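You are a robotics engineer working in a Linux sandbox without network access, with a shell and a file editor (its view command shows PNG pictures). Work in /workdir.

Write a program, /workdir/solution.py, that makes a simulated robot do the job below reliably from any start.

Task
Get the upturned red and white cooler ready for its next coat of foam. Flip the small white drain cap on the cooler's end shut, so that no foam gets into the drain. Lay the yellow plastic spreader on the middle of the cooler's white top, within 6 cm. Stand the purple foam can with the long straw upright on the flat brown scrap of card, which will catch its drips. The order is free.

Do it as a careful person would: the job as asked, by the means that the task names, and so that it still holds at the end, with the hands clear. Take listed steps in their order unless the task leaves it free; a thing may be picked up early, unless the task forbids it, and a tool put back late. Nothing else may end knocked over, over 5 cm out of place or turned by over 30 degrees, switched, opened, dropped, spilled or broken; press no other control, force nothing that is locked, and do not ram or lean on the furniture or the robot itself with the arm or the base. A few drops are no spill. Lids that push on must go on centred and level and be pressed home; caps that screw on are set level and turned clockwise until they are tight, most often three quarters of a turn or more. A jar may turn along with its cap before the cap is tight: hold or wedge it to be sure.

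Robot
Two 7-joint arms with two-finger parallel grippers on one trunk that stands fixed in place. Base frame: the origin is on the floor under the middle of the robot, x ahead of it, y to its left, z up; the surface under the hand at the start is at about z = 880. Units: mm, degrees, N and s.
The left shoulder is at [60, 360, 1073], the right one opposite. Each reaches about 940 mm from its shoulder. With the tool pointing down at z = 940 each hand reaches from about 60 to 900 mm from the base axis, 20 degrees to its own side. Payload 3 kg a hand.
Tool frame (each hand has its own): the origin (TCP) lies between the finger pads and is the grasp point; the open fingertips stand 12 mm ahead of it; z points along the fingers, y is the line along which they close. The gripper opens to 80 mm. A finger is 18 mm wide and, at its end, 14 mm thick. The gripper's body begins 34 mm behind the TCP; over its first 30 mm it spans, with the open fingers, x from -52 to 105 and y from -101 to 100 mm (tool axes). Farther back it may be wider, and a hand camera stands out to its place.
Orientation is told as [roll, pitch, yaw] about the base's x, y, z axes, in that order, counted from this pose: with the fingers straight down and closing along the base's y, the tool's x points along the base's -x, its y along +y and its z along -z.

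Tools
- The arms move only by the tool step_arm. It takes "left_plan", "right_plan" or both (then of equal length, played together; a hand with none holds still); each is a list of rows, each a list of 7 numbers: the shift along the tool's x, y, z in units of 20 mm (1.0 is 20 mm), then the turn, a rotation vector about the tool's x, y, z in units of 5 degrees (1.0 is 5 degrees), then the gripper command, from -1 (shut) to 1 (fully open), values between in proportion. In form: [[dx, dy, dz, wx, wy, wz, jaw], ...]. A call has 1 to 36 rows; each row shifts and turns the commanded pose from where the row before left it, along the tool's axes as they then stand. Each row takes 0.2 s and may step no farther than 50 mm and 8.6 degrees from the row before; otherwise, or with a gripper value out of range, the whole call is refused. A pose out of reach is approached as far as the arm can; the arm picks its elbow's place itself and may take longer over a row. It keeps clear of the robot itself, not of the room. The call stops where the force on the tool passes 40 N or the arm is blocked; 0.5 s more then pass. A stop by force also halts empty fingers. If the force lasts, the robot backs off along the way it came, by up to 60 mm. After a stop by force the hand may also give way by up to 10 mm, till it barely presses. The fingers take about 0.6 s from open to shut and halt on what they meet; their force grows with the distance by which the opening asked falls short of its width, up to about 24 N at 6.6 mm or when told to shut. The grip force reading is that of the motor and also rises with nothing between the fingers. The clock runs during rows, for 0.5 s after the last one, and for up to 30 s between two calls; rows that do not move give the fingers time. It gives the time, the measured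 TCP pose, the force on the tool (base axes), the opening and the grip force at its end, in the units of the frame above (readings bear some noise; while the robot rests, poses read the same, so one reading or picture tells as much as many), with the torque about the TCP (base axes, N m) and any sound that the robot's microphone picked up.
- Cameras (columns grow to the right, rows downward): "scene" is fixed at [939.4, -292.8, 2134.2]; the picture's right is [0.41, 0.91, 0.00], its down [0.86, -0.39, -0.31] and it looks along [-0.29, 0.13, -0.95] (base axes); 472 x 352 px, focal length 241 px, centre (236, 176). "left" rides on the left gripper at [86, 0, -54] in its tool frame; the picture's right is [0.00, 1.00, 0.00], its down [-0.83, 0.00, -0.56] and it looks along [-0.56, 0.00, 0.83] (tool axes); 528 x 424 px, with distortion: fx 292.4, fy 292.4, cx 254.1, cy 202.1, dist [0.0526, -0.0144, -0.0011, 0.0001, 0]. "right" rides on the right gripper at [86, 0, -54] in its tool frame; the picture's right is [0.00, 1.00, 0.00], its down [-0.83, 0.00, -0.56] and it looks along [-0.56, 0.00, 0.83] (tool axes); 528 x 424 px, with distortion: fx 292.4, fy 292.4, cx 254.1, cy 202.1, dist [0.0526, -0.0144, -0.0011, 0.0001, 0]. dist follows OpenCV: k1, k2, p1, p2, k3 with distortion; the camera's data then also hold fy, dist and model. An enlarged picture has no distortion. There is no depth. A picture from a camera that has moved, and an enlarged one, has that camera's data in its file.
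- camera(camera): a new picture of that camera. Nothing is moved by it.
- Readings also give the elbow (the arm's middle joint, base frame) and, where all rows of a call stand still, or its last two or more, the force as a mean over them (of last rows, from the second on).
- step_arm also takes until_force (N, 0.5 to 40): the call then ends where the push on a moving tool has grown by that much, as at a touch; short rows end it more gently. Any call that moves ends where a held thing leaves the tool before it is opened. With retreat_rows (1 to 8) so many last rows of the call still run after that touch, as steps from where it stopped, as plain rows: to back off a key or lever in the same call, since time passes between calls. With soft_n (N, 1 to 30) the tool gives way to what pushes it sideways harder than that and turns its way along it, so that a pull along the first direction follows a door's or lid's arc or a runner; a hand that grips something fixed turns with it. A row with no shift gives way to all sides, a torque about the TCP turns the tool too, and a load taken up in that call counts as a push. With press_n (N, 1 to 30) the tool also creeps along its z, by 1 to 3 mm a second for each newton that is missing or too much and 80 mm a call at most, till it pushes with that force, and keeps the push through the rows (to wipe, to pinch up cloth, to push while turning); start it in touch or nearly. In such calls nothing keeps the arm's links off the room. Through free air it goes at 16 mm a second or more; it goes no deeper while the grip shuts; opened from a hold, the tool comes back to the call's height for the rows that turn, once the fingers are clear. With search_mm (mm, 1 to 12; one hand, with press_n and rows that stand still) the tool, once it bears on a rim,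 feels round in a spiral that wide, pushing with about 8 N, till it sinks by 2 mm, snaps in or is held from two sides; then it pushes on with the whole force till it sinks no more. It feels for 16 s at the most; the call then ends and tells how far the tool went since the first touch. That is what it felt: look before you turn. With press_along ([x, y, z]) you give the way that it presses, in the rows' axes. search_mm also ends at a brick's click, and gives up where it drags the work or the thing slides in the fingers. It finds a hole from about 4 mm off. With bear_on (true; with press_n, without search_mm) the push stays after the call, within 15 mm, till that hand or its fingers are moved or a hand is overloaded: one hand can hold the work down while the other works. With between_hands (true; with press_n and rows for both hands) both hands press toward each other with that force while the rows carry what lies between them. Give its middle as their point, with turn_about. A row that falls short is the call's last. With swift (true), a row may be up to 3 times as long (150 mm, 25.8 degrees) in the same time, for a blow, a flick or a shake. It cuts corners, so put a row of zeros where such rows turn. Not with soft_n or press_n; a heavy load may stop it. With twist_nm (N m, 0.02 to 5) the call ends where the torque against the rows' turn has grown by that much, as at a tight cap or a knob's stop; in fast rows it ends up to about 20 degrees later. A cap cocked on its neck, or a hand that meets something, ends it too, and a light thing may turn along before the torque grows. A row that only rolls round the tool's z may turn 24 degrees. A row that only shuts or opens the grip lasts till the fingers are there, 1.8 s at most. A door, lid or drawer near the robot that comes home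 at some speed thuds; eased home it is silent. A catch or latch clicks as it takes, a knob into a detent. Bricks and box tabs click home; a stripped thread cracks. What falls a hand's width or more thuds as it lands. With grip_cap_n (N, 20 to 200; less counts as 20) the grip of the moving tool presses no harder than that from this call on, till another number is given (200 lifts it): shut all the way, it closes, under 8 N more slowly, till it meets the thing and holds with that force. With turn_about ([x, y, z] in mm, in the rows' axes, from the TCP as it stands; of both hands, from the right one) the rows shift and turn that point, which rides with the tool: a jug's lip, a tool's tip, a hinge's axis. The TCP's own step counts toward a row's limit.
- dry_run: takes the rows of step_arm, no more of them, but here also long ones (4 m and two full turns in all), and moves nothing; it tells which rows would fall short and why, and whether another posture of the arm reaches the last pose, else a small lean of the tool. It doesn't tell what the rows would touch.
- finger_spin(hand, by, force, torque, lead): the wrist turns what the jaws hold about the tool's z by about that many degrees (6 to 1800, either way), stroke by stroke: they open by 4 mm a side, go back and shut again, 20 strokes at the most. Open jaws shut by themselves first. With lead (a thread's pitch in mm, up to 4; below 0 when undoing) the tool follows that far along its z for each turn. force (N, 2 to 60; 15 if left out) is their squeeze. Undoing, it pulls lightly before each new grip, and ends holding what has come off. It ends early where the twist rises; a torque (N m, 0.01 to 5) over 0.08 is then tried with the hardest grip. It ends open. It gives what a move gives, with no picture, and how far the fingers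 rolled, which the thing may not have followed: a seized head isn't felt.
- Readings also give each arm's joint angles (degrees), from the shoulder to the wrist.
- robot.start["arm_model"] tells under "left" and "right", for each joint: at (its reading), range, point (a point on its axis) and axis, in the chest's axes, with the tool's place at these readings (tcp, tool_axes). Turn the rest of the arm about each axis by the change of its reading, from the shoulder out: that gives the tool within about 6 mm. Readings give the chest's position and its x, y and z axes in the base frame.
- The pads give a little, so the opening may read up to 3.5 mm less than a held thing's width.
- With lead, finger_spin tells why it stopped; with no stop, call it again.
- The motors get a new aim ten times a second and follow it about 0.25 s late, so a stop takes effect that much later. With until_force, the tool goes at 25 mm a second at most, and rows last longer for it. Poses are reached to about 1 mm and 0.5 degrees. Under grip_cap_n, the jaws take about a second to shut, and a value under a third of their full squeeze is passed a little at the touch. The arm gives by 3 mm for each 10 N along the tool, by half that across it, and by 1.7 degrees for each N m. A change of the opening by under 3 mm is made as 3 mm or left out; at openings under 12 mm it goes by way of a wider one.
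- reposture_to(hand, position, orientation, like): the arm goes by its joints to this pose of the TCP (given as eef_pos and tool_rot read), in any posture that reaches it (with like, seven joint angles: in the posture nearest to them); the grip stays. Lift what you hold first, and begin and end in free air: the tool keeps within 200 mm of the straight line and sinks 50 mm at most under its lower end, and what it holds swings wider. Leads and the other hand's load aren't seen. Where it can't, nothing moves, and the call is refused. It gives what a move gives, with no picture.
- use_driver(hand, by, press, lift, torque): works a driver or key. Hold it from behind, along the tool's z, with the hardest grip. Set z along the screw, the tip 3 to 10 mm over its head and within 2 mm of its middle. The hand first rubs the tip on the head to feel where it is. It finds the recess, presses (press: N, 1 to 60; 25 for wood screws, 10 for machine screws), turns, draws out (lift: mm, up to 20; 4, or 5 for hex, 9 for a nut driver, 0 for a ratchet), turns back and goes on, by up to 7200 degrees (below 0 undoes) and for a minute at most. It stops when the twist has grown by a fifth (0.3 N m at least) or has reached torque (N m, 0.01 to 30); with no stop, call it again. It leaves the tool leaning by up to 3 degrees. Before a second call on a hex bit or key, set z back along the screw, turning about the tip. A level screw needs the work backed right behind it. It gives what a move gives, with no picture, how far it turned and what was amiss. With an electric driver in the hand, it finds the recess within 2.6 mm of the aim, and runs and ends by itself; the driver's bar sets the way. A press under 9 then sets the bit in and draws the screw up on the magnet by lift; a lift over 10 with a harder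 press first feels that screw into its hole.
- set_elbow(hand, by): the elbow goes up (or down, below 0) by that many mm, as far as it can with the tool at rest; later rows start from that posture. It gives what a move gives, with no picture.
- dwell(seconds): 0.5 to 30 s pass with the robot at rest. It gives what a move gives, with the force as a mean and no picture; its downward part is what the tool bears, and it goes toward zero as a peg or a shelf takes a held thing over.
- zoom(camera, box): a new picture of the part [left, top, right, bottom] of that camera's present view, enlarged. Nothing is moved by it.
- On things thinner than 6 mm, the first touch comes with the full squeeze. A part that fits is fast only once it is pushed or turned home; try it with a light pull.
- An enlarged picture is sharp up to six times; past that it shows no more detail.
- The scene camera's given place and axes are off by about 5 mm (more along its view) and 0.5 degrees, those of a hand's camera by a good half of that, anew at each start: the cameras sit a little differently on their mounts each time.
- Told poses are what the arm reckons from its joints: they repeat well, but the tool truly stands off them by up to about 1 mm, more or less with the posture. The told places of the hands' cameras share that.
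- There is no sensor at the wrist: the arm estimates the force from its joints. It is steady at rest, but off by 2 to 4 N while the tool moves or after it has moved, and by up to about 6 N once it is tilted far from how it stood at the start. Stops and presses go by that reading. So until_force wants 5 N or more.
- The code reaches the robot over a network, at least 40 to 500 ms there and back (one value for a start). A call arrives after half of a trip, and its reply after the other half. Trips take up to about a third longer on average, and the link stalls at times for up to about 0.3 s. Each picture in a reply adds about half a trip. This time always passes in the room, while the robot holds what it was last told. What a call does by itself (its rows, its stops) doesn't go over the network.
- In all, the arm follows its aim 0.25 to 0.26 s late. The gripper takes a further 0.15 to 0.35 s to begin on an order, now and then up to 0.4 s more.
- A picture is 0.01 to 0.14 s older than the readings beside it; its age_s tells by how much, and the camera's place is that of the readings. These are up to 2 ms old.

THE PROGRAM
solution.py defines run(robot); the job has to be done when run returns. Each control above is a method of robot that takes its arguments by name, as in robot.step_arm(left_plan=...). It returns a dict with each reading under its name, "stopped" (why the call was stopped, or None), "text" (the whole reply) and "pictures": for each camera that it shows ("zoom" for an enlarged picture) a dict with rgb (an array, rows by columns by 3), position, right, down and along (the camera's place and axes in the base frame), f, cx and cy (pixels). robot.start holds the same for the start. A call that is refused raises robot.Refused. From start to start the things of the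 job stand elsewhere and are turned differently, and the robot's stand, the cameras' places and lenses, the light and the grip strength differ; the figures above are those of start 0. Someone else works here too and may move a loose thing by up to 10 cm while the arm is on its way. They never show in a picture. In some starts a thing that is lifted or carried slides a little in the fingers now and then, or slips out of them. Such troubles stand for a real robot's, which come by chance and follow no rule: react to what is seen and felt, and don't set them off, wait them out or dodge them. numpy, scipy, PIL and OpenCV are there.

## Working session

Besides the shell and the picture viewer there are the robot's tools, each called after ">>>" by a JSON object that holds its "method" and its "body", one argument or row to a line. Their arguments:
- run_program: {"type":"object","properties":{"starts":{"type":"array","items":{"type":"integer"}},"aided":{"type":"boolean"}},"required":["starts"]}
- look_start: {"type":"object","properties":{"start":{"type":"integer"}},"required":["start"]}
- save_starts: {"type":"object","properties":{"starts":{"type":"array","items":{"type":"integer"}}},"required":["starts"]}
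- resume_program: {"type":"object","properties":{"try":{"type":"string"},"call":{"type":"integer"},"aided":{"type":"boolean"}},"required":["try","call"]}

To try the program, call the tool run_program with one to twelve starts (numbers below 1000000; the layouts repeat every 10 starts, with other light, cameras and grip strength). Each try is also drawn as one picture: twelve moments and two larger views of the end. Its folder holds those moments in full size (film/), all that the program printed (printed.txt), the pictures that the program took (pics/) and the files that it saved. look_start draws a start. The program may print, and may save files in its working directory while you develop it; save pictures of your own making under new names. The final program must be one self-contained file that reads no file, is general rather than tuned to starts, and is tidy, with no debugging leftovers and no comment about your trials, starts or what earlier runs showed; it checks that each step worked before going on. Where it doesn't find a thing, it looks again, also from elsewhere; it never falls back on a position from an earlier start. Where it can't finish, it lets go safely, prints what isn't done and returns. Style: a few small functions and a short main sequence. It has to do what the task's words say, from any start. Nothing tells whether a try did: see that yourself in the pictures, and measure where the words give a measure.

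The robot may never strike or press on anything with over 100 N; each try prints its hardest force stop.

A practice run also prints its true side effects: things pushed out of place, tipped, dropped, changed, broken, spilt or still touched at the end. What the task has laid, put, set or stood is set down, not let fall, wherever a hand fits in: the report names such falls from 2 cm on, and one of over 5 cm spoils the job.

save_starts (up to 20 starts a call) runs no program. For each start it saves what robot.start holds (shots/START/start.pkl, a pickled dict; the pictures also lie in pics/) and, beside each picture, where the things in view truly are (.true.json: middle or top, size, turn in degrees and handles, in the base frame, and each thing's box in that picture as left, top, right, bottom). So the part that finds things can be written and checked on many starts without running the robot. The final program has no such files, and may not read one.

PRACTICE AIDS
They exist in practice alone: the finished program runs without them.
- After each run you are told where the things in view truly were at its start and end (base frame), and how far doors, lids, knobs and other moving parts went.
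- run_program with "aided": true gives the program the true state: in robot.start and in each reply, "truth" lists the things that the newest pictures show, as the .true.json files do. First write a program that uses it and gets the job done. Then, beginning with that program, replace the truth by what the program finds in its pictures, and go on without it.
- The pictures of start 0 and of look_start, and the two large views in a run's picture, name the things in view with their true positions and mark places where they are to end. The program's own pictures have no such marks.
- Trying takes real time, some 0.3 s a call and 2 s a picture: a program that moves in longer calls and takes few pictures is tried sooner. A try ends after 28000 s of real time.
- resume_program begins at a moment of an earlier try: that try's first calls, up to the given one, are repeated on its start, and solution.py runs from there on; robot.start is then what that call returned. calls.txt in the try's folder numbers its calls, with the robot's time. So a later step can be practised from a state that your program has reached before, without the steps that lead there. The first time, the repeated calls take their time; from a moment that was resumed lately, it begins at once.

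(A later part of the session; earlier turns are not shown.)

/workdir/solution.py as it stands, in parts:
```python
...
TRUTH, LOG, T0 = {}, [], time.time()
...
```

>>> {"method": "run_program", "body": {
  "starts": [350917,300,301,302,303,304,305,306,308,309],
  "aided": true
}}

```text
start 350917: the program ran to its end; ended at 177 s after 88 calls; force stops 0; side effects: none; picture: runs/018_start350917/film.png
truly, at the start (base frame, mm): drain cap middle [462.0, 185.0, 1132.0], turned to 132.0 degrees (shut 0.0, open 140.0); plastic spreader middle [421.0, -152.0, 884.0], turned 68.0 degrees; steel-belted cooler middle [719.0, -14.0, 1052.0], turned 106.0 degrees; expanding foam can middle [447.0, 487.0, 987.0], turned 174.0 degrees; scrap card middle [413.0, 277.0, 881.0], turned -1.0 degrees; straw tip middle [537.0, 478.0, 1218.0], slid to 0.0 (shut 0.0, open 8.0); foam trigger middle [465.0, 485.0, 1133.0], slid to -0.0 (shut 0.0, open 4.0)
truly, at the end (base frame, mm): drain cap middle [477.0, 165.0, 1130.0], turned to -0.0 degrees (shut 0.0, open 140.0); plastic spreader middle [703.0, -20.0, 1198.0], turned -167.0 degrees; steel-belted cooler middle [720.0, -14.0, 1052.0], turned 106.0 degrees; expanding foam can middle [413.0, 274.0, 989.0], turned 156.0 degrees; scrap card middle [413.0, 277.0, 881.0], turned -1.0 degrees
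truly, parts that move: drain cap turns from 0 (shut) to 140 (open) degrees: 132 at the start, -0 to 132 on the way, -0 at the end; straw tip slides from 0 (shut) to 8 (open) mm: 0 at the start, 0 to 0 on the way, 0 at the end; foam trigger slides from 0 (shut) to 4 (open) mm: -0 at the start, -0 to -0 on the way, -0 at the end; cleaner spray bottle trigger turns from 0 (shut) to 20 (open) degrees: -0 at the start, -0 to -0 on the way, -0 at the end; drain end carrying handle turns from 0 (shut) to 168 (open) degrees: -0 at the start, -0 to -0 on the way, -0 at the end; cooler lid turns from 0 (shut) to 100 (open) degrees: -0 at the start, -0 to -0 on the way, -0 at the end; plain end carrying handle turns from 0 (shut) to 168 (open) degrees: -0 at the start, -0 to -0 on the way, -0 at the end
All done.

start 300: the program ran to its end; ended at 156 s after 87 calls; force stops 0; side effects: none; picture: runs/018_start300/film.png
truly, at the start (base frame, mm): drain cap middle [562.0, 84.0, 1132.0], turned to 132.0 degrees (shut 0.0, open 140.0); plastic spreader middle [521.0, -327.0, 884.0], turned 120.0 degrees; steel-belted cooler middle [819.0, -115.0, 1052.0], turned 106.0 degrees; expanding foam can middle [629.0, 290.0, 987.0], turned 8.0 degrees; scrap card middle [530.0, 237.0, 881.0], turned -81.0 degrees; straw tip middle [539.0, 278.0, 1218.0], slid to 0.0 (shut 0.0, open 8.0); foam trigger middle [611.0, 288.0, 1133.0], slid to -0.0 (shut 0.0, open 4.0)
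truly, at the end (base frame, mm): drain cap middle [578.0, 66.0, 1130.0], turned to -0.0 degrees (shut 0.0, open 140.0); plastic spreader middle [813.0, -118.0, 1198.0], turned -180.0 degrees; steel-belted cooler middle [820.0, -113.0, 1052.0], turned 106.0 degrees; expanding foam can middle [536.0, 234.0, 989.0], turned -13.0 degrees; scrap card middle [530.0, 237.0, 881.0], turned -81.0 degrees; straw tip middle [448.0, 254.0, 1221.0], slid to 0.0 (shut 0.0, open 8.0); lid middle [540.0, 670.0, 953.0], turned 90.0 degrees
truly, parts that move: drain cap turns from 0 (shut) to 140 (open) degrees: 132 at the start, -0 to 132 on the way, -0 at the end; straw tip slides from 0 (shut) to 8 (open) mm: 0 at the start, 0 to 0 on the way, 0 at the end; foam trigger slides from 0 (shut) to 4 (open) mm: -0 at the start, -0 to -0 on the way, -0 at the end; cleaner spray bottle trigger turns from 0 (shut) to 20 (open) degrees: -0 at the start, -0 to -0 on the way, -0 at the end; drain end carrying handle turns from 0 (shut) to 168 (open) degrees: -0 at the start, -0 to -0 on the way, -0 at the end; cooler lid turns from 0 (shut) to 100 (open) degrees: -0 at the start, -0 to -0 on the way, -0 at the end; plain end carrying handle turns from 0 (shut) to 168 (open) degrees: -0 at the start, -0 to -0 on the way, -0 at the end
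All done.

start 301: the program ran to its end; ended at 174 s after 93 calls; force stops 0; side effects: none; picture: runs/018_start301/film.png
truly, at the start (base frame, mm): drain cap middle [462.0, 84.0, 1132.0], turned to 132.0 degrees (shut 0.0, open 140.0); plastic spreader middle [431.0, -86.0, 884.0], turned 96.0 degrees; steel-belted cooler middle [719.0, -115.0, 1052.0], turned 106.0 degrees; expanding foam can middle [415.0, 300.0, 987.0], turned -91.0 degrees; scrap card middle [516.0, 319.0, 881.0], turned 89.0 degrees; straw tip middle [417.0, 390.0, 1218.0], slid to 0.0 (shut 0.0, open 8.0); foam trigger middle [415.0, 318.0, 1133.0], slid to -0.0 (shut 0.0, open 4.0)
truly, at the end (base frame, mm): drain cap middle [476.0, 65.0, 1130.0], turned to -0.0 degrees (shut 0.0, open 140.0); plastic spreader middle [714.0, -116.0, 1198.0], turned 70.0 degrees; steel-belted cooler middle [719.0, -114.0, 1052.0], turned 106.0 degrees; expanding foam can middle [513.0, 318.0, 989.0], turned -90.0 degrees; scrap card middle [516.0, 319.0, 881.0], turned 89.0 degrees; straw tip middle [512.0, 409.0, 1221.0], slid to 0.0 (shut 0.0, open 8.0); lid middle [440.0, 670.0, 953.0], turned 90.0 degrees; foam trigger middle [513.0, 336.0, 1135.0], slid to -0.0 (shut 0.0, open 4.0)
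truly, parts that move: drain cap turns from 0 (shut) to 140 (open) degrees: 132 at the start, -0 to 132 on the way, -0 at the end; straw tip slides from 0 (shut) to 8 (open) mm: 0 at the start, 0 to 0 on the way, 0 at the end; foam trigger slides from 0 (shut) to 4 (open) mm: -0 at the start, -0 to -0 on the way, -0 at the end; cleaner spray bottle trigger turns from 0 (shut) to 20 (open) degrees: -0 at the start, -0 to -0 on the way, -0 at the end; drain end carrying handle turns from 0 (shut) to 168 (open) degrees: -0 at the start, -0 to -0 on the way, -0 at the end; cooler lid turns from 0 (shut) to 100 (open) degrees: -0 at the start, -0 to -0 on the way, -0 at the end; cooler latch turns from 0 (shut) to 90 (open) degrees: -0 at the start, -0 to -0 on the way, -0 at the end
All done.

start 302: the program ran to its end; ended at 240 s after 126 calls; force stops 0; side effects: none; picture: runs/018_start302/film.png
truly, at the start (base frame, mm): drain cap middle [612.0, 34.0, 1132.0], turned to 132.0 degrees (shut 0.0, open 140.0); plastic spreader middle [610.0, -262.0, 884.0], turned 158.0 degrees; steel-belted cooler middle [869.0, -165.0, 1052.0], turned 106.0 degrees; expanding foam can middle [576.0, 295.0, 987.0], turned 160.0 degrees; scrap card middle [609.0, 161.0, 881.0], turned -81.0 degrees; straw tip middle [661.0, 264.0, 1218.0], slid to 0.0 (shut 0.0, open 8.0); foam trigger middle [593.0, 289.0, 1133.0], slid to -0.0 (shut 0.0, open 4.0)
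truly, at the end (base frame, mm): drain cap middle [627.0, 15.0, 1130.0], turned to -0.0 degrees (shut 0.0, open 140.0); plastic spreader middle [854.0, -166.0, 1198.0], turned -155.0 degrees; steel-belted cooler middle [870.0, -164.0, 1052.0], turned 106.0 degrees; expanding foam can middle [606.0, 163.0, 989.0], turned 130.0 degrees; scrap card middle [613.0, 142.0, 881.0], turned -80.0 degrees; cleaner spray bottle trigger middle [610.0, 741.0, 1060.0], turned to -0.0 degrees (shut 0.0, open 20.0); lid middle [590.0, 620.0, 953.0], turned 90.0 degrees; cleaner spray bottle middle [600.0, 770.0, 992.0], turned 110.0 degrees
truly, parts that move: drain cap turns from 0 (shut) to 140 (open) degrees: 132 at the start, -0 to 132 on the way, -0 at the end; straw tip slides from 0 (shut) to 8 (open) mm: 0 at the start, 0 to 0 on the way, 0 at the end; foam trigger slides from 0 (shut) to 4 (open) mm: -0 at the start, -0 to -0 on the way, -0 at the end; cleaner spray bottle trigger turns from 0 (shut) to 20 (open) degrees: -0 at the start, -0 to -0 on the way, -0 at the end; drain end carrying handle turns from 0 (shut) to 168 (open) degrees: -0 at the start, -0 to -0 on the way, -0 at the end; cooler lid turns from 0 (shut) to 100 (open) degrees: -0 at the start, -0 to -0 on the way, -0 at the end
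Trying to lay the spreader on the cooler: it is out of sight
Trying to lay the spreader on the cooler: the right arm didn't get there (stopped in row 6 (right hand): the held thing left the tool; the commanded pose is now the measured one)
All done.

start 303: the program ran to its end; ended at 205 s after 102 calls; force stops 0; side effects: none; picture: runs/018_start303/film.png
truly, at the start (base frame, mm): drain cap middle [512.0, 234.0, 1132.0], turned to 132.0 degrees (shut 0.0, open 140.0); plastic spreader middle [474.0, -145.0, 884.0], turned -46.0 degrees; steel-belted cooler middle [769.0, 35.0, 1052.0], turned 106.0 degrees; expanding foam can middle [451.0, 404.0, 987.0], turned 73.0 degrees; scrap card middle [491.0, 221.0, 881.0], turned -67.0 degrees; straw tip middle [425.0, 317.0, 1218.0], slid to 0.0 (shut 0.0, open 8.0); foam trigger middle [446.0, 387.0, 1133.0], slid to -0.0 (shut 0.0, open 4.0)
truly, at the end (base frame, mm): drain cap middle [526.0, 214.0, 1130.0], turned to -0.0 degrees (shut 0.0, open 140.0); plastic spreader middle [765.0, 36.0, 1198.0], turned 36.0 degrees; steel-belted cooler middle [769.0, 35.0, 1052.0], turned 106.0 degrees; expanding foam can middle [493.0, 220.0, 989.0], turned 57.0 degrees; scrap card middle [491.0, 221.0, 881.0], turned -67.0 degrees; straw tip middle [443.0, 144.0, 1221.0], slid to 0.0 (shut 0.0, open 8.0); foam trigger middle [483.0, 205.0, 1135.0], slid to -0.0 (shut 0.0, open 4.0)
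truly, parts that move: drain cap turns from 0 (shut) to 140 (open) degrees: 132 at the start, -0 to 132 on the way, -0 at the end; straw tip slides from 0 (shut) to 8 (open) mm: 0 at the start, 0 to 0 on the way, 0 at the end; foam trigger slides from 0 (shut) to 4 (open) mm: -0 at the start, -0 to -0 on the way, -0 at the end; drain end carrying handle turns from 0 (shut) to 168 (open) degrees: -0 at the start, -0 to -0 on the way, -0 at the end; cooler lid turns from 0 (shut) to 100 (open) degrees: -0 at the start, -0 to -0 on the way, -0 at the end; plain end carrying handle turns from 0 (shut) to 168 (open) degrees: -0 at the start, -0 to -0 on the way, -0 at the end
Trying to stand the can on the card: neither arm has room for it
All done.

start 304: the program ran to its end; ended at 153 s after 83 calls; force stops 0; side effects: none; picture: runs/018_start304/film.png
truly, at the start (base frame, mm): drain cap middle [512.0, 34.0, 1132.0], turned to 132.0 degrees (shut 0.0, open 140.0); plastic spreader middle [481.0, -207.0, 884.0], turned -92.0 degrees; steel-belted cooler middle [769.0, -165.0, 1052.0], turned 106.0 degrees; expanding foam can middle [523.0, 316.0, 987.0], turned -34.0 degrees; scrap card middle [544.0, 155.0, 881.0], turned 172.0 degrees; straw tip middle [448.0, 366.0, 1218.0], slid to 0.0 (shut 0.0, open 8.0); foam trigger middle [508.0, 326.0, 1133.0], slid to -0.0 (shut 0.0, open 4.0)
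truly, at the end (base frame, mm): drain cap middle [526.0, 15.0, 1130.0], turned to -0.0 degrees (shut 0.0, open 140.0); plastic spreader middle [752.0, -164.0, 1198.0], turned 8.0 degrees; steel-belted cooler middle [769.0, -164.0, 1052.0], turned 106.0 degrees; expanding foam can middle [549.0, 156.0, 989.0], turned -74.0 degrees; scrap card middle [544.0, 155.0, 881.0], turned 172.0 degrees; lid middle [490.0, 620.0, 953.0], turned 90.0 degrees
truly, parts that move: drain cap turns from 0 (shut) to 140 (open) degrees: 132 at the start, -0 to 132 on the way, -0 at the end; straw tip slides from 0 (shut) to 8 (open) mm: 0 at the start, 0 to 0 on the way, 0 at the end; foam trigger slides from 0 (shut) to 4 (open) mm: -0 at the start, -0 to -0 on the way, -0 at the end; cleaner spray bottle trigger turns from 0 (shut) to 20 (open) degrees: -0 at the start, -0 to -0 on the way, -0 at the end; drain end carrying handle turns from 0 (shut) to 168 (open) degrees: -0 at the start, -0 to -0 on the way, -0 at the end; cooler lid turns from 0 (shut) to 100 (open) degrees: -0 at the start, -0 to -0 on the way, -0 at the end
All done.

start 305: the program ran to its end; ended at 177 s after 116 calls; force stops 0; side effects: none; picture: runs/018_start305/film.png
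truly, at the start (base frame, mm): drain cap middle [362.0, 84.0, 1132.0], turned to 132.0 degrees (shut 0.0, open 140.0); plastic spreader middle [342.0, -131.0, 884.0], turned -53.0 degrees; steel-belted cooler middle [619.0, -115.0, 1052.0], turned 106.0 degrees; expanding foam can middle [384.0, 352.0, 987.0], turned 157.0 degrees; scrap card middle [383.0, 233.0, 881.0], turned 150.0 degrees; straw tip middle [467.0, 317.0, 1218.0], slid to 0.0 (shut 0.0, open 8.0); foam trigger middle [401.0, 345.0, 1133.0], slid to -0.0 (shut 0.0, open 4.0)
truly, at the end (base frame, mm): drain cap middle [376.0, 64.0, 1130.0], turned to -0.0 degrees (shut 0.0, open 140.0); plastic spreader middle [601.0, -108.0, 1198.0], turned -49.0 degrees; steel-belted cooler middle [619.0, -114.0, 1052.0], turned 106.0 degrees; expanding foam can middle [386.0, 235.0, 989.0], turned 130.0 degrees; scrap card middle [383.0, 233.0, 881.0], turned 150.0 degrees; cleaner spray bottle trigger middle [360.0, 791.0, 1060.0], turned to -0.0 degrees (shut 0.0, open 20.0); lid middle [340.0, 670.0, 953.0], turned 90.0 degrees
truly, parts that move: drain cap turns from 0 (shut) to 140 (open) degrees: 132 at the start, -0 to 132 on the way, -0 at the end; straw tip slides from 0 (shut) to 8 (open) mm: 0 at the start, 0 to 0 on the way, 0 at the end; foam trigger slides from 0 (shut) to 4 (open) mm: -0 at the start, -0 to -0 on the way, -0 at the end; cleaner spray bottle trigger turns from 0 (shut) to 20 (open) degrees: -0 at the start, -0 to -0 on the way, -0 at the end; drain end carrying handle turns from 0 (shut) to 168 (open) degrees: -0 at the start, -0 to -0 on the way, -0 at the end; cooler lid turns from 0 (shut) to 100 (open) degrees: -0 at the start, -0 to -0 on the way, -0 at the end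; cooler latch turns from 0 (shut) to 90 (open) degrees: -0 at the start, -0 to -0 on the way, -0 at the end
All done.

start 306: the program ran to its end; ended at 197 s after 130 calls; force stops 0; side effects: none; picture: runs/018_start306/film.png
truly, at the start (base frame, mm): drain cap middle [412.0, 134.0, 1132.0], turned to 132.0 degrees (shut 0.0, open 140.0); plastic spreader middle [378.0, -237.0, 884.0], turned -37.0 degrees; steel-belted cooler middle [669.0, -65.0, 1052.0], turned 106.0 degrees; expanding foam can middle [388.0, 377.0, 987.0], turned -113.0 degrees; scrap card middle [384.0, 217.0, 881.0], turned 110.0 degrees; straw tip middle [424.0, 460.0, 1218.0], slid to 0.0 (shut 0.0, open 8.0); foam trigger middle [395.0, 394.0, 1133.0], slid to -0.0 (shut 0.0, open 4.0)
truly, at the end (base frame, mm): drain cap middle [426.0, 114.0, 1130.0], turned to -0.0 degrees (shut 0.0, open 140.0); plastic spreader middle [656.0, -67.0, 1198.0], turned -23.0 degrees; steel-belted cooler middle [669.0, -64.0, 1052.0], turned 106.0 degrees; expanding foam can middle [387.0, 218.0, 989.0], turned -137.0 degrees; scrap card middle [384.0, 217.0, 881.0], turned 110.0 degrees; straw tip middle [453.0, 279.0, 1221.0], slid to 0.0 (shut 0.0, open 8.0); lid middle [390.0, 720.0, 953.0], turned 90.0 degrees
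truly, parts that move: drain cap turns from 0 (shut) to 140 (open) degrees: 132 at the start, -0 to 132 on the way, -0 at the end; straw tip slides from 0 (shut) to 8 (open) mm: 0 at the start, 0 to 0 on the way, 0 at the end; foam trigger slides from 0 (shut) to 4 (open) mm: -0 at the start, -0 to -0 on the way, -0 at the end; cleaner spray bottle trigger turns from 0 (shut) to 20 (open) degrees: -0 at the start, -0 to -0 on the way, -0 at the end; drain end carrying handle turns from 0 (shut) to 168 (open) degrees: -0 at the start, -0 to -0 on the way, -0 at the end; cooler lid turns from 0 (shut) to 100 (open) degrees: -0 at the start, -0 to -0 on the way, -0 at the end; tool case clasp turns from 0 (shut) to 75 (open) degrees: 0 at the start, 0 to 0 on the way, 0 at the end; tool case lid turns from 0 (shut) to 105 (open) degrees: -0 at the start, -0 to -0 on the way, -0 at the end
Trying to lay the spreader on the cooler: the way isn't free
All done.

start 308: the program ran to its end; ended at 164 s after 89 calls; force stops 0; side effects: none; picture: runs/018_start308/film.png
truly, at the start (base frame, mm): drain cap middle [512.0, 34.0, 1132.0], turned to 132.0 degrees (shut 0.0, open 140.0); plastic spreader middle [483.0, -311.0, 884.0], turned 173.0 degrees; steel-belted cooler middle [769.0, -165.0, 1052.0], turned 106.0 degrees; expanding foam can middle [456.0, 194.0, 987.0], turned -174.0 degrees; scrap card middle [538.0, 295.0, 881.0], turned -175.0 degrees; straw tip middle [546.0, 203.0, 1218.0], slid to 0.0 (shut 0.0, open 8.0); foam trigger middle [474.0, 196.0, 1133.0], slid to -0.0 (shut 0.0, open 4.0)
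truly, at the end (base frame, mm): drain cap middle [527.0, 15.0, 1130.0], turned to -0.0 degrees (shut 0.0, open 140.0); plastic spreader middle [758.0, -169.0, 1198.0], turned -11.0 degrees; steel-belted cooler middle [769.0, -164.0, 1052.0], turned 106.0 degrees; expanding foam can middle [543.0, 291.0, 989.0], turned 168.0 degrees; scrap card middle [538.0, 295.0, 881.0], turned -175.0 degrees; cleaner spray bottle trigger middle [510.0, 741.0, 1060.0], turned to -0.0 degrees (shut 0.0, open 20.0); lid middle [490.0, 620.0, 953.0], turned 90.0 degrees
truly, parts that move: drain cap turns from 0 (shut) to 140 (open) degrees: 132 at the start, -0 to 132 on the way, -0 at the end; straw tip slides from 0 (shut) to 8 (open) mm: 0 at the start, 0 to 0 on the way, 0 at the end; foam trigger slides from 0 (shut) to 4 (open) mm: -0 at the start, -0 to -0 on the way, -0 at the end; cleaner spray bottle trigger turns from 0 (shut) to 20 (open) degrees: -0 at the start, -0 to -0 on the way, -0 at the end; drain end carrying handle turns from 0 (shut) to 168 (open) degrees: -0 at the start, -0 to -0 on the way, -0 at the end; cooler lid turns from 0 (shut) to 100 (open) degrees: -0 at the start, -0 to -0 on the way, -0 at the end; plain end carrying handle turns from 0 (shut) to 168 (open) degrees: -0 at the start, -0 to -0 on the way, -0 at the end
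All done.

start 309: the program ran to its end; ended at 197 s after 89 calls; force stops 0; side effects: none; picture: runs/018_start309/film.png
truly, at the start (base frame, mm): drain cap middle [462.0, 185.0, 1132.0], turned to 132.0 degrees (shut 0.0, open 140.0); plastic spreader middle [409.0, -159.0, 884.0], turned -107.0 degrees; steel-belted cooler middle [719.0, -14.0, 1052.0], turned 106.0 degrees; expanding foam can middle [492.0, 463.0, 987.0], turned 145.0 degrees; scrap card middle [434.0, 318.0, 881.0], turned -40.0 degrees; straw tip middle [566.0, 411.0, 1218.0], slid to 0.0 (shut 0.0, open 8.0); foam trigger middle [507.0, 453.0, 1133.0], slid to -0.0 (shut 0.0, open 4.0)
truly, at the end (base frame, mm): drain cap middle [477.0, 166.0, 1130.0], turned to -0.0 degrees (shut 0.0, open 140.0); plastic spreader middle [711.0, -17.0, 1198.0], turned 19.0 degrees; steel-belted cooler middle [720.0, -13.0, 1052.0], turned 106.0 degrees; expanding foam can middle [436.0, 317.0, 989.0], turned 149.0 degrees; scrap card middle [434.0, 318.0, 881.0], turned -40.0 degrees; foam trigger middle [452.0, 307.0, 1135.0], slid to -0.0 (shut 0.0, open 4.0)
truly, parts that move: drain cap turns from 0 (shut) to 140 (open) degrees: 132 at the start, -0 to 132 on the way, -0 at the end; straw tip slides from 0 (shut) to 8 (open) mm: 0 at the start, 0 to 0 on the way, 0 at the end; foam trigger slides from 0 (shut) to 4 (open) mm: -0 at the start, -0 to -0 on the way, -0 at the end; cleaner spray bottle trigger turns from 0 (shut) to 20 (open) degrees: -0 at the start, -0 to -0 on the way, -0 at the end; drain end carrying handle turns from 0 (shut) to 168 (open) degrees: -0 at the start, -0 to -0 on the way, -0 at the end; cooler lid turns from 0 (shut) to 100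 (open) degrees: -0 at the start, -0 to -0 on the way, -0 at the end; cooler latch turns from 0 (shut) to 90 (open) degrees: -0 at the start, -0 to -0 on the way, -0 at the end
All done.
```

```bash
cd /workdir; for d in runs/018_*; do echo $d; grep -E "find_can|find_straw" $d/log.txt | head -4 | cut -c1-140; done; echo; grep -hE "find_straw" runs/018_*/log.txt | awk '{for(i=1;i<=NF;i++) if($i=="fit") print $(i+1)}' | sort -n | head -30 | tr '\n' ' '
```

```text
runs/018_start300
[  5    7.9] find_can 2 [632.8 287. ] fit 0.59 err [ 3.8 -3. ] 0.3s
[  5    7.9] find_straw 2 -175.0 fit 1.70 err [-3.] 0.0s
[ 55  110.5] find_can 2 [631.9 287.2] fit 0.56 err [ 2.9 -2.8] 0.3s
[ 55  110.5] find_straw 2 -173.0 fit 1.84 err [-1.] 0.0s
runs/018_start301
[  5    8.2] find_can 2 [415.3 301.6] fit 0.65 err [0.3 1.6] 0.8s
[  5    8.2] find_straw 2 89.0 fit 1.11 err [0.] 0.0s
[ 55  115.7] find_can 2 [414.7 300.4] fit 0.63 err [-0.3  0.4] 0.3s
[ 55  115.7] find_straw 2 88.0 fit 1.10 err [-1.] 0.0s
runs/018_start302
[  5    9.4] find_can 2 [576.4 295.9] fit 0.67 err [0.4 0.9] 0.7s
[  5    9.4] find_straw 2 -20.0 fit 1.37 err [0.] 0.1s
[ 92  187.1] find_can 2 [576.6 295.6] fit 0.68 err [0.6 0.6] 0.3s
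[ 92  187.1] find_straw 2 -19.0 fit 1.32 err [1.] 0.0s
runs/018_start303
[  5    7.7] find_can 2 [451.7 404.5] fit 0.71 err [0.7 0.5] 0.4s
[  5    7.7] find_straw 2 -108.0 fit 1.42 err [-1.] 0.1s
[ 59  124.8] find_can 2 [452.2 402.7] fit 0.67 err [ 1.2 -1.3] 0.3s
[ 59  124.8] find_straw 2 -108.0 fit 1.29 err [-1.] 0.0s
runs/018_start304
[  5    8.8] find_can 2 [523.5 317.3] fit 0.63 err [0.5 1.3] 0.3s
[  5    8.8] find_straw 2 144.0 fit 1.54 err [-2.] 0.0s
[ 50  105.3] find_can 2 [524.8 316.6] fit 0.64 err [1.8 0.6] 0.2s
[ 50  105.3] find_straw 2 146.0 fit 1.65 err [0.] 0.0s
runs/018_start305
[  5    7.6] find_can 2 [386.  352.8] fit 0.66 err [2.  0.8] 0.6s
[  5    7.6] find_straw 2 -23.0 fit 1.25 err [0.] 0.1s
[ 58  105.9] find_can 2 [385.2 354.6] fit 0.65 err [1.2 2.6] 0.3s
[ 58  105.9] find_straw 2 -23.0 fit 1.23 err [0.] 0.0s
runs/018_start306
[  5    8.7] find_can 2 [387.6 378.8] fit 0.64 err [-0.4  1.8] 0.3s
[  5    8.7] find_straw 2 68.0 fit 1.69 err [1.] 0.0s
[ 67  122.6] find_can 2 [390.1 379.1] fit 0.64 err [2.1 2.1] 0.3s
[ 67  122.6] find_straw 2 68.0 fit 1.63 err [1.] 0.0s
runs/018_start308
[  5    8.5] find_can 2 [456.5 193.5] fit 0.62 err [ 0.5 -0.5] 0.3s
[  5    8.5] find_straw 2 7.0 fit 0.63 err [1.] 0.0s
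[ 56  115.8] find_can 2 [456.8 193.9] fit 0.70 err [ 0.8 -0.1] 0.3s
[ 56  115.8] find_straw 2 6.0 fit 1.36 err [0.] 0.0s
runs/018_start309
[  5    9.3] find_can 2 [493. 461.] fit 0.64 err [ 1. -2.] 0.4s
[  5    9.3] find_straw 2 -35.0 fit 1.18 err [0.] 0.1s
[ 54  132.4] find_can 2 [487.4 460.5] fit 0.61 err [-4.6 -2.5] 0.3s
[ 54  132.4] find_straw 2 -33.0 fit 1.22 err [2.] 0.0s
runs/018_start350917
[  5    8.5] find_can 2 [447.7 485.9] fit 0.69 err [ 0.7 -1.1] 0.4s
[  5    8.5] find_straw 2 -5.0 fit 0.83 err [1.] 0.0s
[ 56  122.5] find_can 2 [445.8 486.2] fit 0.74 err [-1.2 -0.8] 0.3s
[ 56  122.5] find_straw 2 -5.0 fit 0.73 err [1.] 0.0s

0.00 0.00 0.46 0.48 0.49 0.55 0.55 0.56 0.62 0.63 0.63 0.66 0.66 0.66 0.67 0.68 0.70 0.73 0.83 0.96 0.96 0.97 0.98 1.00 1.00 1.00 1.00 1.00 1.08 1.10 
```

```bash
cd /workdir; cut -c1-190 runs/018_start302/log.txt | sed -n '40,400p'
```

```text
[ 32   72.1] find_spreader 2 [ 654.3 -327.5  130.8] fit 0.05 err [ 44.3 -65.5 -27.2] 0.8s
[ 34   72.1] find_spreader 2 [ 605.1 -264.3  158.4] fit 0.71 err [-4.9 -2.3  0.4] 2.2s
[ 34   72.1] plan lay_spreader right [[  -5.6   -5.7   29.5   -0.1 -157.2   18.1]] [ -24.2  -17.2   33.6  113.2   -6.8   56.  -145.5] room [0.] 5.5s
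[ 35   81.1] repo r [436.3, -432.3, 1258.2] F [0.9, 0.0, -2.0] w 80.0 dq 0 
[ 36   83.0] repo r [495.4, -395.3, 1278.2] F [1.0, -0.9, -1.6] w 80.0 dq 1 
[ 37   84.8] repo r [557.5, -336.6, 1281.7] F [-0.8, 0.2, 0.6] w 80.0 dq 2 
[ 38   86.7] repo r [612.5, -260.1, 1274.3] F [-0.6, -0.3, 0.7] w 80.0 dq 2 
[ 39   90.0] step r [612.5, -260.4, 1044.7] F [0.6, 0.2, 0.5] w 80.0 rows 10 
[ 40   90.0] find_spreader 1 [ 611.  -262.5  158.9] fit 0.95 err [ 1.  -0.5  0.9] 0.1s
[ 41   92.3]    TRUTH plastic spreader [610.0, -262.0, 884.0] -> [614.0, -217.0, 884.0] 157.0 0 None
[ 41   92.3] step r [617.9, -258.4, 924.2] F [-0.4, -0.7, -0.2] w 80.0 rows 5 
[ 42   92.3]    TRUTH plastic spreader [614.0, -217.0, 884.0] -> [617.0, -180.0, 884.0] 158.0 0 None
[ 42   92.3] find_spreader 1 [ 618.  -179.8  162.5] fit 0.27 err [1.  0.2 4.5] 0.1s
[ 44   92.3] find_spreader 2 [ 615.2 -173.6  155.8] fit 0.26 err [-1.8  6.4 -2.2] 0.2s
[ 44   92.3] TROUBLE it is out of sight
[ 45   96.7] step r [619.2, -259.8, 1270.7] F [-0.1, 0.9, -0.8] w 80.0 rows 10 
[ 47   96.7] find_spreader 2 [ 622.6 -173.1   98.6] fit 0.16 err [  5.6   6.9 -59.4] 1.0s
[ 49   96.7] find_spreader 2 [ 617.9 -178.1  157. ] fit 0.74 err [ 0.9  1.9 -1. ] 1.7s
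[ 49   96.7] plan lay_spreader right [[  -2.6   -1.1   38.6   -0.7 -139.    10.2]] [ -49.9  -27.    62.   112.3    0.6   49.3 -141.2] room [-40.4] 3.8s
[ 50  104.6] repo r [620.9, -178.1, 1274.5] F [-0.4, 0.3, 1.6] w 80.0 dq 4 
[ 51  107.7] step r [620.7, -176.9, 1044.6] F [-1.7, -0.7, -0.6] w 80.0 rows 10 
[ 52  107.7] find_spreader 1 [ 618.6 -180.4  158.4] fit 0.91 err [ 1.6 -0.4  0.4] 0.1s
[ 53  110.1] step r [621.5, -180.6, 925.4] F [-1.0, 0.5, -0.2] w 80.0 rows 5 
[ 54  110.1] find_spreader 1 [ 618.9 -180.1  157.5] fit 0.71 err [ 1.9 -0.1 -0.5] 0.1s
[ 55  113.7] step r [621.2, -180.5, 902.2] F [-1.4, -1.3, 0.9] w 80.0 rows 12 
[ 56  116.8] step r [621.1, -180.2, 895.2] F [-3.8, -0.3, 3.6] w 80.0 rows 16 stopped in row 12 (right hand): the force on the tool changed by as mu
[ 57  119.0]    TRUTH plastic spreader [617.0, -180.0, 884.0] -> [625.0, -182.0, 884.0] 158.0 0 None
[ 57  119.0] step r [621.0, -180.3, 895.6] F [-0.5, -0.8, 2.4] w 24.2 rows 4 
[ 58  122.5]    TRUTH plastic spreader [625.0, -182.0, 884.0] -> [626.0, -182.0, 1232.0] 157.0 0 None
[ 58  122.5] step r [621.8, -180.4, 1243.5] F [0.1, -0.5, 0.1] w 24.2 rows 14 
[ 59  124.5]    TRUTH plastic spreader [626.0, -182.0, 1232.0] -> [566.0, -313.0, 885.0] 67.0 177 None
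[ 59  124.5] step r [714.1, -175.7, 1242.1] F [0.1, 1.2, -0.3] w 0.0 rows 13 stopped in row 6 (right hand): the held thing left the tool; the comma heard: thud
[ 59  124.5] TROUBLE the right arm didn't get there (stopped in row 6 (right hand): the held thing left the tool; the commanded pose is now the measured one)
[ 60  126.8] step r [714.0, -175.5, 1242.0] F [-0.1, 1.5, -0.3] w 79.2 rows 4 
[ 61  128.2] step r [658.3, -176.5, 1312.4] F [-0.5, -0.1, -1.0] w 79.2 rows 3 
[ 63  128.2] find_spreader 2 [ 643.5 -269.8  -96.4] fit 0.16 err [  77.5   43.2 -164.4] 0.3s
[ 65  128.2] find_spreader 2 [ 565.9 -310.8   68.3] fit 0.42 err [-0.1  2.2  0.3] 1.7s
[ 65  128.2] plan Job.look_at right [[ 40.9  44.2 470.5 -10.3]] [-45.  -51.8  30.5 134.8  31.9  82.2 -73. ] room [30.] 1.7s
[ 66  133.8] repo r [556.1, -286.3, 1259.0] F [-0.3, -0.2, -0.6] w 79.2 dq 3 
[ 67  135.8] repo r [430.0, -333.1, 1231.7] F [0.9, 0.6, -0.6] w 79.2 dq 3 
[ 69  135.8] find_spreader 2 [ 654.1 -328.   131.3] fit 0.05 err [ 88.1 -15.   63.3] 0.3s
[ 71  135.8] find_spreader 2 [ 566.3 -314.2   68.3] fit 0.67 err [ 0.3 -1.2  0.3] 1.1s
[ 71  135.8] plan lay_spreader right [[  -2.4   -0.9   28.    -0.9 -154.2   20.7]] [ 14.9   1.7  -0.   86.8 -23.3 107.6 -57.3] room [11.6] 4.8s
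[ 72  144.5] repo r [462.2, -326.9, 1293.9] F [1.9, -1.3, -0.7] w 79.2 dq 1 
[ 73  146.5] repo r [566.0, -316.7, 1274.2] F [0.3, -0.8, 0.6] w 79.2 dq 7 
[ 74  149.6] step r [566.1, -316.1, 1045.0] F [0.5, -2.3, 0.8] w 79.2 rows 10 
[ 75  149.6] find_spreader 1 [ 566.7 -313.1   68.7] fit 0.91 err [ 0.7 -0.1  0.7] 0.2s
[ 76  152.2] step r [565.7, -314.8, 923.3] F [0.0, 0.6, -0.3] w 79.2 rows 5 
[ 77  152.2] find_spreader 1 [ 566.7 -314.    68.1] fit 0.77 err [ 0.7 -1.   0.1] 0.1s
[ 78  155.7] step r [565.8, -315.0, 903.3] F [0.8, -0.2, -0.3] w 79.2 rows 11 
[ 79  158.6] step r [566.0, -314.8, 895.1] F [1.0, -1.2, 0.0] w 79.2 rows 17 stopped in row 11 (right hand): the force on the tool changed by as mu
[ 80  160.8]    TRUTH plastic spreader [566.0, -313.0, 884.0] -> [565.0, -317.0, 884.0] 68.0 179 None
[ 80  160.8] step r [566.0, -314.6, 895.5] F [1.0, -1.7, 0.4] w 25.4 rows 4 
[ 81  164.3]    TRUTH plastic spreader [565.0, -317.0, 884.0] -> [566.0, -321.0, 1232.0] 68.0 179 None
[ 81  164.3] step r [566.7, -318.7, 1244.0] F [0.3, -0.3, -1.1] w 25.4 rows 14 
[ 82  170.8]    TRUTH plastic spreader [566.0, -321.0, 1232.0] -> [854.0, -165.0, 1226.0] -155.0 174 None
[ 82  170.8] step r [851.6, -166.4, 1238.3] F [0.0, -0.5, -0.8] w 25.0 rows 28 
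[ 83  174.0]    TRUTH plastic spreader [854.0, -165.0, 1226.0] -> [855.0, -165.0, 1202.0] -155.0 174 None
[ 83  174.0] step r [852.4, -166.0, 1215.0] F [-0.4, -0.6, -0.7] w 25.0 rows 12 
[ 84  176.8]    TRUTH plastic spreader [855.0, -165.0, 1202.0] -> [853.0, -165.0, 1199.0] -155.0 176 None
[ 84  176.8] step r [851.1, -166.6, 1211.3] F [0.0, -0.8, 0.6] w 25.0 rows 15 stopped in row 10 (right hand): the force on the tool changed by as mu
[ 85  179.0] step r [851.5, -166.4, 1211.6] F [0.8, -0.5, -1.4] w 80.0 rows 4 
[ 86  180.3] step r [814.4, -185.4, 1290.1] F [0.5, -1.2, -0.7] w 80.0 rows 3 
[ 88  180.3] find_spreader 2 [ 852.5 -165.1 -154. ] fit 1.00 err [-1.5  0.9  1. ] 0.7s
[ 88  180.3] plan Job.look_at right [[ 21.1  44.9 465.1 123.6]] [  41.9  -17.8   12.9  128.2  -62.3    1.4 -152.2] room [30.] 1.8s
[ 89  185.1] repo r [656.9, 47.2, 1345.9] F [-0.5, -0.8, -0.4] w 80.0 dq 5 
[ 90  187.1] repo r [327.8, 163.6, 1297.0] F [0.5, -0.5, -2.2] w 80.0 dq 1 
[ 92  187.1] find_can 2 [576.6 295.6] fit 0.68 err [0.6 0.6] 0.3s
[ 92  187.1] find_straw 2 -19.0 fit 1.32 err [1.] 0.0s
[ 94  187.1] find_card 2 [612.  161.5 -81.8] fit 0.51 err [ 3.   0.5 -0.8] 3.5s
[ 94  187.1] plan stand_can right [[ 30.8 112.1 -24.8]] [  11.5   10.5   49.3   96.7  -63.4   33.4 -112.8] room [13.4] 3.6s
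[ 95  195.4] repo r [475.6, 235.5, 1289.8] F [0.9, 0.3, -2.1] w 80.0 dq 1 
[ 97  195.4] find_can 2 [576.6 295.6] fit 0.60 err [0.6 0.6] 0.2s
[ 97  195.4] find_straw 2 -20.0 fit 1.18 err [0.] 0.0s
[ 98  199.7] step r [477.0, 236.9, 1030.7] F [-0.9, -0.7, -3.7] w 80.0 rows 11 
[100  199.7] find_can 1 [577.9 298. ] fit 0.68 err [1.9 3. ] 0.1s
[100  199.7] find_straw 2 -22.0 fit 0.66 err [-2.] 0.0s
[101  202.3] step r [530.6, 269.4, 1029.6] F [-1.3, -0.5, -2.8] w 80.0 rows 3 
[103  202.3] find_can 1 [576.7 296.9] fit 0.60 err [0.7 1.9] 0.1s
[103  202.3] find_straw 2 -21.0 fit 0.66 err [-1.] 0.0s
[104  205.1] step r [572.4, 294.2, 1030.2] F [-0.2, -0.3, -3.2] w 80.0 rows 5 
[105  207.1] step r [572.5, 293.8, 1030.1] F [0.0, -1.2, -3.1] w 65.9 rows 4 
[106  209.5]    TRUTH expanding foam can [576.0, 296.0, 987.0] -> [571.0, 295.0, 989.0] 155.0 0 None
[106  209.5] step r [572.0, 294.8, 1062.1] F [-0.8, -0.2, -6.6] w 65.9 rows 5 
[107  214.3]    TRUTH expanding foam can [571.0, 295.0, 989.0] -> [606.0, 162.0, 990.0] 130.0 1 None
[107  214.3]    TRUTH scrap card [609.0, 161.0, 881.0] -> [613.0, 142.0, 881.0] -80.0 0 None
[107  214.3] step r [606.3, 161.2, 1062.6] F [-1.5, 1.7, -3.7] w 65.9 rows 20 
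[108  215.8] step r [606.2, 161.5, 1062.5] F [-1.1, 1.4, -5.5] w 65.9 rows 12 stopped in row 4 (right hand): the force on the tool changed by as muc
[109  217.3] step r [606.3, 161.3, 1062.5] F [-1.6, 1.0, -5.1] w 65.9 rows 36 stopped in row 4 (right hand): the force on the tool changed by as muc
[110  218.9] step r [606.4, 161.0, 1062.5] F [-1.9, 1.2, -5.1] w 65.9 rows 36 stopped in row 4 (right hand): the force on the tool changed by as muc
[111  220.7] step r [606.3, 161.1, 1062.5] F [-1.5, 0.9, -1.8] w 80.0 rows 4 
[112  223.0] step r [495.6, 149.4, 1062.6] F [-1.5, -0.3, -0.4] w 80.0 rows 8 
[113  225.4] step r [493.1, 149.8, 1322.1] F [-0.4, 0.7, -1.9] w 80.0 rows 8 
[113  225.4] plan Job.look_at right [[ 27.6  46.1 481.3 -83.6]] [-19.  -40.9  64.  104.   -8.9  72.2 -49.8] room [30.] 1.0s
[114  227.9] repo r [422.7, 77.8, 1390.4] F [0.1, 0.9, -0.6] w 80.0 dq 2 
[115  229.6] repo r [358.0, 73.8, 1333.1] F [-0.4, -0.1, -0.1] w 80.0 dq 9 
[117  229.6] find_can 2 [605.9 161.6] fit 0.66 err [-0.1 -1.4] 0.3s
[117  229.6] find_straw 2 -48.0 fit 0.97 err [2.] 0.0s
[119  229.6] find_card 2 [617.7 141.1 -81.5] fit 0.26 err [ 4.7 -0.9 -1.5] 1.9s
[119  229.6] find_card 2 [617.6 141.3 -81.8] fit 0.26 err [ 4.6 -0.7 -1.8] 0.3s
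[121  229.6] find_spreader 2 [ 853.  -163.  -151.5] fit 0.06 err [-1.   3.   3.5] 0.4s
[123  229.6] find_spreader 2 [ 885.2   68.5 -153.9] fit 0.06 err [ 31.2 234.5   1.1] 0.8s
[123  229.6] plan Job.look_at right [[ 30.3  44.1 484.7 -54.2]] [-21.7  -7.8  33.1  75.8 -14.8  80.4 -62.4] room [30.] 1.2s
[124  238.7] repo r [607.4, -270.5, 1484.8] F [-0.1, 0.4, 1.8] w 80.0 dq 1 
[126  238.7] find_spreader 2 [ 854.8 -164.9 -154.6] fit 0.62 err [0.8 1.1 0.4] 0.4s
[126  238.7] real 385
```

```bash
cd /workdir; for f in runs/*/log.txt; do n=$(grep -c "TRUTH expanding foam can" $f); if [ $n -gt 0 ]; then echo -n "$(echo $f | cut -d/ -f2): "; grep -A1 "TRUTH expanding foam can" $f | grep -v '^--' | sed -E 's/.*TRUTH expanding foam can .*-> \[[^,]*, [^,]*, ([0-9.]*)\] [-0-9.]* ([0-9]*).*/z\1 t\2/; s/.*step . \[[^,]*, [^,]*, ([0-9.]*)\] F \[[^,]*, [^,]*, ([-0-9.]*)\] w ([0-9.]*).*/(h\1 F\2);/' | cut -c1-40 | tr '\n' ' '; echo; fi; done
```

```text
009_start100: z987.0 t0 (h1055.8 F4.9); z993.0 t1 (h1054.5 F2.6); z990.0 t0 (h1051.0 F3.7); 
009_start101: z1011.0 t0 (h1054.3 F-1.7); z990.0 t0 (h1039.6 F-0.2); 
009_start102: z1012.0 t1 (h1055.6 F-6.6); z990.0 t0 (h1032.7 F-4.5); 
009_start103: z1012.0 t0 (h1055.1 F-5.8); z989.0 t0 (h1032.8 F-4.4); 
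009_start104: z1011.0 t0 (h1054.8 F0.1); z989.0 t0 (h1033.2 F1.2); 
009_start105: z1012.0 t0 (h1055.0 F-0.4); z990.0 t0 (h1032.5 F0.7); 
009_start106: z1012.0 t1 (h1055.4 F-6.2); z990.0 t1 (h1032.9 F-5.6); 
009_start107: z1010.0 t0 (h1054.4 F-2.0); z989.0 t0 (h1033.6 F-3.0); 
009_start108: z987.0 t1 (h1030.7 F-3.5); z1011.0 t1 (h1054.5 F-6.1); z990.0 t1 (h1033.2 F-5.4); 
009_start109: z1011.0 t1 (h1054.5 F-4.3); z990.0 t1 (h1032.8 F-5.6); 
010_start110: z1018.0 t0 (h1061.0 F-4.2); z1021.0 t1 (h1064.0 F-2.6); z996.0 t1 (h1039.6 F-3.3); z990.0 t0 (h1033.1 F-2.4); 
010_start111: z1019.0 t1 (h1062.5 F-5.4); z1018.0 t1 (h1061.9 F-5.2); z996.0 t1 (h1039.3 F-6.0); z990.0 t1 (h1033.2 F-4.6); 
010_start112: z1019.0 t0 (h1062.0 F-4.0); z1019.0 t1 (h1062.0 F-1.8); z997.0 t1 (h1039.9 F-1.9); z990.0 t0 (h1032.8 F-1.1); 
012_start121: z1019.0 t0 (h1062.0 F-3.4); z1019.0 t0 (h1062.3 F-4.1); z996.0 t0 (h1039.2 F-3.2); z989.0 t0 (h1032.6 F-2.2); 
012_start122: z1018.0 t0 (h1061.6 F-3.6); z1016.0 t0 (h1062.8 F-2.2); z993.0 t0 (h1040.2 F-2.2); z990.0 t0 (h1036.5 F-1.3); 
015_start122: z1017.0 t0 (h1061.4 F-4.7); z1017.0 t0 (h1061.4 F-3.8); z996.0 t0 (h1040.5 F-3.7); z989.0 t0 (h1033.6 F-1.7); 
015_start130: z1018.0 t0 (h1061.1 F-4.3); z1019.0 t1 (h1062.2 F-1.5); z997.0 t1 (h1040.7 F0.4); z990.0 t0 (h1033.0 F2.3); 
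018_start300: z1019.0 t1 (h1061.8 F-2.0); z1018.0 t0 (h1061.5 F-0.6); z996.0 t0 (h1039.6 F-1.7); z989.0 t0 (h1032.6 F0.0); 
018_start301: z987.0 t1 (h1031.2 F-1.0); z1018.0 t1 (h1061.4 F-7.1); z1017.0 t1 (h1061.4 F-6.9); z997.0 t1 (h1040.5 F-7.2); z990.0 t1 (h1033.9 F-6.4); z989.0 t0 (h1033.8 F-3.3); 
018_start302: z989.0 t0 (h1062.1 F-6.6); z990.0 t1 [107  214.3]    TRUTH scrap card [609.0, 
018_start303: z998.0 t0 (h1061.7 F-9.2); z999.0 t0 (h1062.8 F-7.7); z989.0 t0 (h1053.4 F-6.3); 
018_start304: z1018.0 t0 (h1061.5 F-3.6); z1017.0 t1 (h1060.8 F-6.3); z998.0 t1 (h1041.0 F-3.9); z990.0 t1 (h1032.9 F-2.2); 
018_start305: z1018.0 t0 (h1061.6 F-5.9); z1015.0 t0 (h1061.3 F-3.9); z994.0 t0 (h1040.2 F-4.7); z989.0 t0 (h1036.1 F-3.6); 
018_start306: z990.0 t0 (h1062.3 F-6.2); z989.0 t0 (h1061.9 F-4.5); 
018_start308: z1017.0 t0 (h1060.9 F-5.7); z1018.0 t1 (h1062.3 F-6.8); z996.0 t1 (h1039.5 F-4.7); z990.0 t0 (h1033.4 F-3.4); 
018_start309: z1017.0 t1 (h1061.1 F-5.1); z1013.0 t0 (h1063.2 F-4.4); z990.0 t0 (h1040.0 F-3.7); 
018_start350917: z1018.0 t0 (h1061.2 F-8.0); z1019.0 t0 (h1062.4 F-6.5); z996.0 t0 (h1039.7 F-6.5); z990.0 t0 (h1032.8 F-5.7); 
```

```bash
cd /workdir; grep -E "plan|TROUBLE" runs/018_start303/log.txt | cut -c1-170; echo; grep -E "plan|TROUBLE" runs/018_start306/log.txt | cut -c1-170; ls runs/018_start302/pics | tail -30 | tr '\n' ' '
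```

```text
[  0    0.0] plan Job.park left [[-60.6  41.6 659.5 -16.5]] [ 39.6 -47.3 -48.7  90.5 -19.1 123.7 -56.9] room [30.] 2.6s
[  2    5.1] plan Job.look_at right [[ 33.5  45.6 482.8  14.6]] [45.1 12.4 28.6 65.5 -6.4 89.9 49.5] room [30.] 1.4s
[  5    7.7] plan Job.look_at right [[ 17.2  30.2 191.4  56.3]] [-42.6 -23.9  89.4 113.3  58.1  28.1  37.6] room [30.] 1.5s
[  8   14.1] plan Job.look_at right [[  9.7  79.7 206.   75.4]] [-90.8 -31.5 114.5  74.8  60.   80.5  88.1] room [30.] 0.9s
[ 11   18.5] plan shut_cap right [[57.9 20. ]] [ 40.7   8.5  18.8 106.4 -67.9  23.   76.8] room [7.9] 2.5s
[ 21   54.7] plan Job.look_at right [[ 11.4  27.7 196.   45.8]] [  6.3   0.4  47.7 115.4 -12.1  21.9  84.4] room [30.] 1.2s
[ 24   58.9] plan Job.look_at right [[  1.3  81.4 204.8  62.2]] [-92.9 -47.2  96.4  65.6  79.6  98.7  83.8] room [29.5] 0.7s
[ 32   66.3] plan Job.look_at right [[ 39.2  48.4 504.   38. ]] [ -8.1 -51.2   5.3 134.3  28.2 100.9  -9.3] room [30.] 0.9s
[ 38   75.7] plan lay_spreader right [[-3.8 -2.7 26.2  0.1 35.1  7.1]] [ 34.5 -19.9   3.1 113.4 -25.2  84.1 -93.9] room [5.] 4.9s
[ 55  118.4] plan Job.look_at right [[ 26.1  44.4 484.7 111.6]] [  50.7  -14.    21.   122.2  -41.5    9.7 -177.7] room [30.] 0.8s
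[ 61  124.8] plan stand_can right NONE room None 4.8s
[ 61  124.8] plan stand_can right NONE room None 4.3s
[ 61  124.8] plan Job.park right [[ 65.3  41.6 644.9 -17.8]] [  -2.8  -38.9  -31.7  108.3   -3.2   97.3 -109.5] room [30.] 0.9s
[ 63  137.1] plan stand_can left NONE room None 3.7s
[ 63  137.1] plan stand_can left NONE room None 3.7s
[ 63  137.1] plan stand_can right NONE room None 3.0s
[ 63  137.1] TROUBLE neither arm has room for it
[ 63  137.1] plan Job.look_at right [[  35.8   45.4  481.3 -113.4]] [ 73.7  13.5  24.8  82.3 -69.5  94.8 -37.1] room [30.] 0.7s
[ 69  151.9] plan stand_can right [[ 33.5 110.7 -14.6]] [  53.6   15.6   21.4   85.6  -62.5   43.7 -108.1] room [2.5] 1.9s
[ 89  191.5] plan Job.look_at right [[ 35.2  46.5 473.9 -80.5]] [ -1.7 -35.7  62.3 103.7 -14.9  78.4 -41. ] room [30.] 1.2s
[ 99  196.2] plan Job.look_at right [[ 33.7  43.5 469.5 -62.8]] [-19.  -13.8  49.9  81.4 -19.4  79.5 -52.4] room [30.] 1.0s

[  0    0.0] plan Job.park left [[-64.1  43.1 652.2 -33.6]] [ 42.7 -51.5 -49.3  86.5 -18.3 137.9 -42.3] room [30.] 1.9s
[  2    5.5] plan Job.look_at right [[ 31.1  43.  484.9  -0.9]] [ 55.3  11.9  34.   66.5 -17.7  96.7  53.3] room [30.] 1.1s
[  5    8.7] plan Job.look_at right [[ 15.   30.9 190.9 -36.1]] [ 52.7   0.4  17.7 102.4 -36.1  79.8  37. ] room [30.] 1.0s
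[  7   12.9] plan Job.look_at right [[ 18.8  80.9 201.1 -99.3]] [ 42.9  25.9  38.1  66.2 -47.1 113.4 -45.5] room [30.] 1.1s
[ 10   17.5] plan shut_cap right [[52.2  3.6]] [-11.8 -42.7  70.  129.4   8.8  26.2  41.2] room [25.7] 2.0s
[ 19   49.6] plan Job.look_at right [[ 18.7  28.5 187.2  24.7]] [  8.3 -27.   43.4 129.6  21.4  39.4  39.3] room [30.] 1.8s
[ 21   51.9] plan Job.look_at right [[ 19.8  81.5 205.3  58.8]] [40.4  3.9  0.  92.2 30.8 84.  73.8] room [29.9] 1.8s
[ 27   55.0] plan Job.look_at right [[  5.7  47.1 510.4 -61.3]] [ 74.4 -50.4  14.  134.3 -20.4 118.9  19.4] room [30.] 2.0s
[ 33   61.8] plan lay_spreader right [[ -4.4  -1.4  19.8  -0.2 -77.5  18.8]] [ 34.4 -32.4 -15.9 118.5   8.7 103.2  60.1] room [22.4] 4.3s
[ 40   76.2] TROUBLE the way isn't free
[ 45   79.0] plan lay_spreader right [[ -5.   11.9  -3.7  -0.  -23.9  13.6]] [-32.9 -39.8  29.2 120.8  16.6  91.5  25.9] room [19.1] 5.0s
[ 63  116.9] plan Job.look_at right [[ 36.   43.7 494.4  96.7]] [ 45.4 -30.4  30.2 131.5  38.6  19.3  95.7] room [29.1] 1.6s
[ 69  122.6] plan stand_can right [[ 37.2  83.6 -23.6]] [  80.5    9.4   -8.4   93.5  -54.8   36.3 -110.7] room [5.2] 1.7s
[ 92  161.1] plan Job.look_at right [[ 40.7  44.9 475.5 -53.7]] [ 13.5 -35.4  53.1 102.7  -6.1  90.4 -20.7] room [30.] 0.8s
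[102  165.6] plan Job.look_at right [[ 30.6  45.  488.3 -33.2]] [-11.3 -22.9  30.   78.2  -3.3 103.3 -39.3] room [30.] 0.8s
[107  171.7] plan Job.look_at right [[ 25.4  44.9 474.3 -41.6]] [-13.5 -25.5  35.7  81.9  -6.4 100.  -38.4] room [30.] 3.5s
[112  175.3] plan Job.look_at right [[  0.9  52.2 424.9  40. ]] [-49.1 -32.  109.4  82.   32.2  63.4  92.9] room [30.] 0.7s
[119  182.9] plan Job.look_at right [[ 59.9  47.3 533.7  26.4]] [ -2.8 -44.2 -23.3 120.3  -2.6 113.8 -58.1] room [30.] 0.7s
[127  192.2] plan Job.look_at right [[ 41.   43.6 483.7 -28.6]] [  7.9 -22.3  11.1  83.5  -4.7  98.3 -45.8] room [30.] 1.0s
122_left.json 122_left.png 124_right.json 124_right.png 125_left.json 125_left.png 127_right.json 127_right.png 128_left.json 128_left.png 143_right.json 143_right.png 144_left.json 144_left.png 145_right.json 145_right.png 147_left.json 147_left.png 148_right.json 148_right.png 149_left.json 149_left.png 150_right.json 150_right.png 151_left.json 151_left.png 153_right.json 153_right.png 154_left.json 154_left.png 
```

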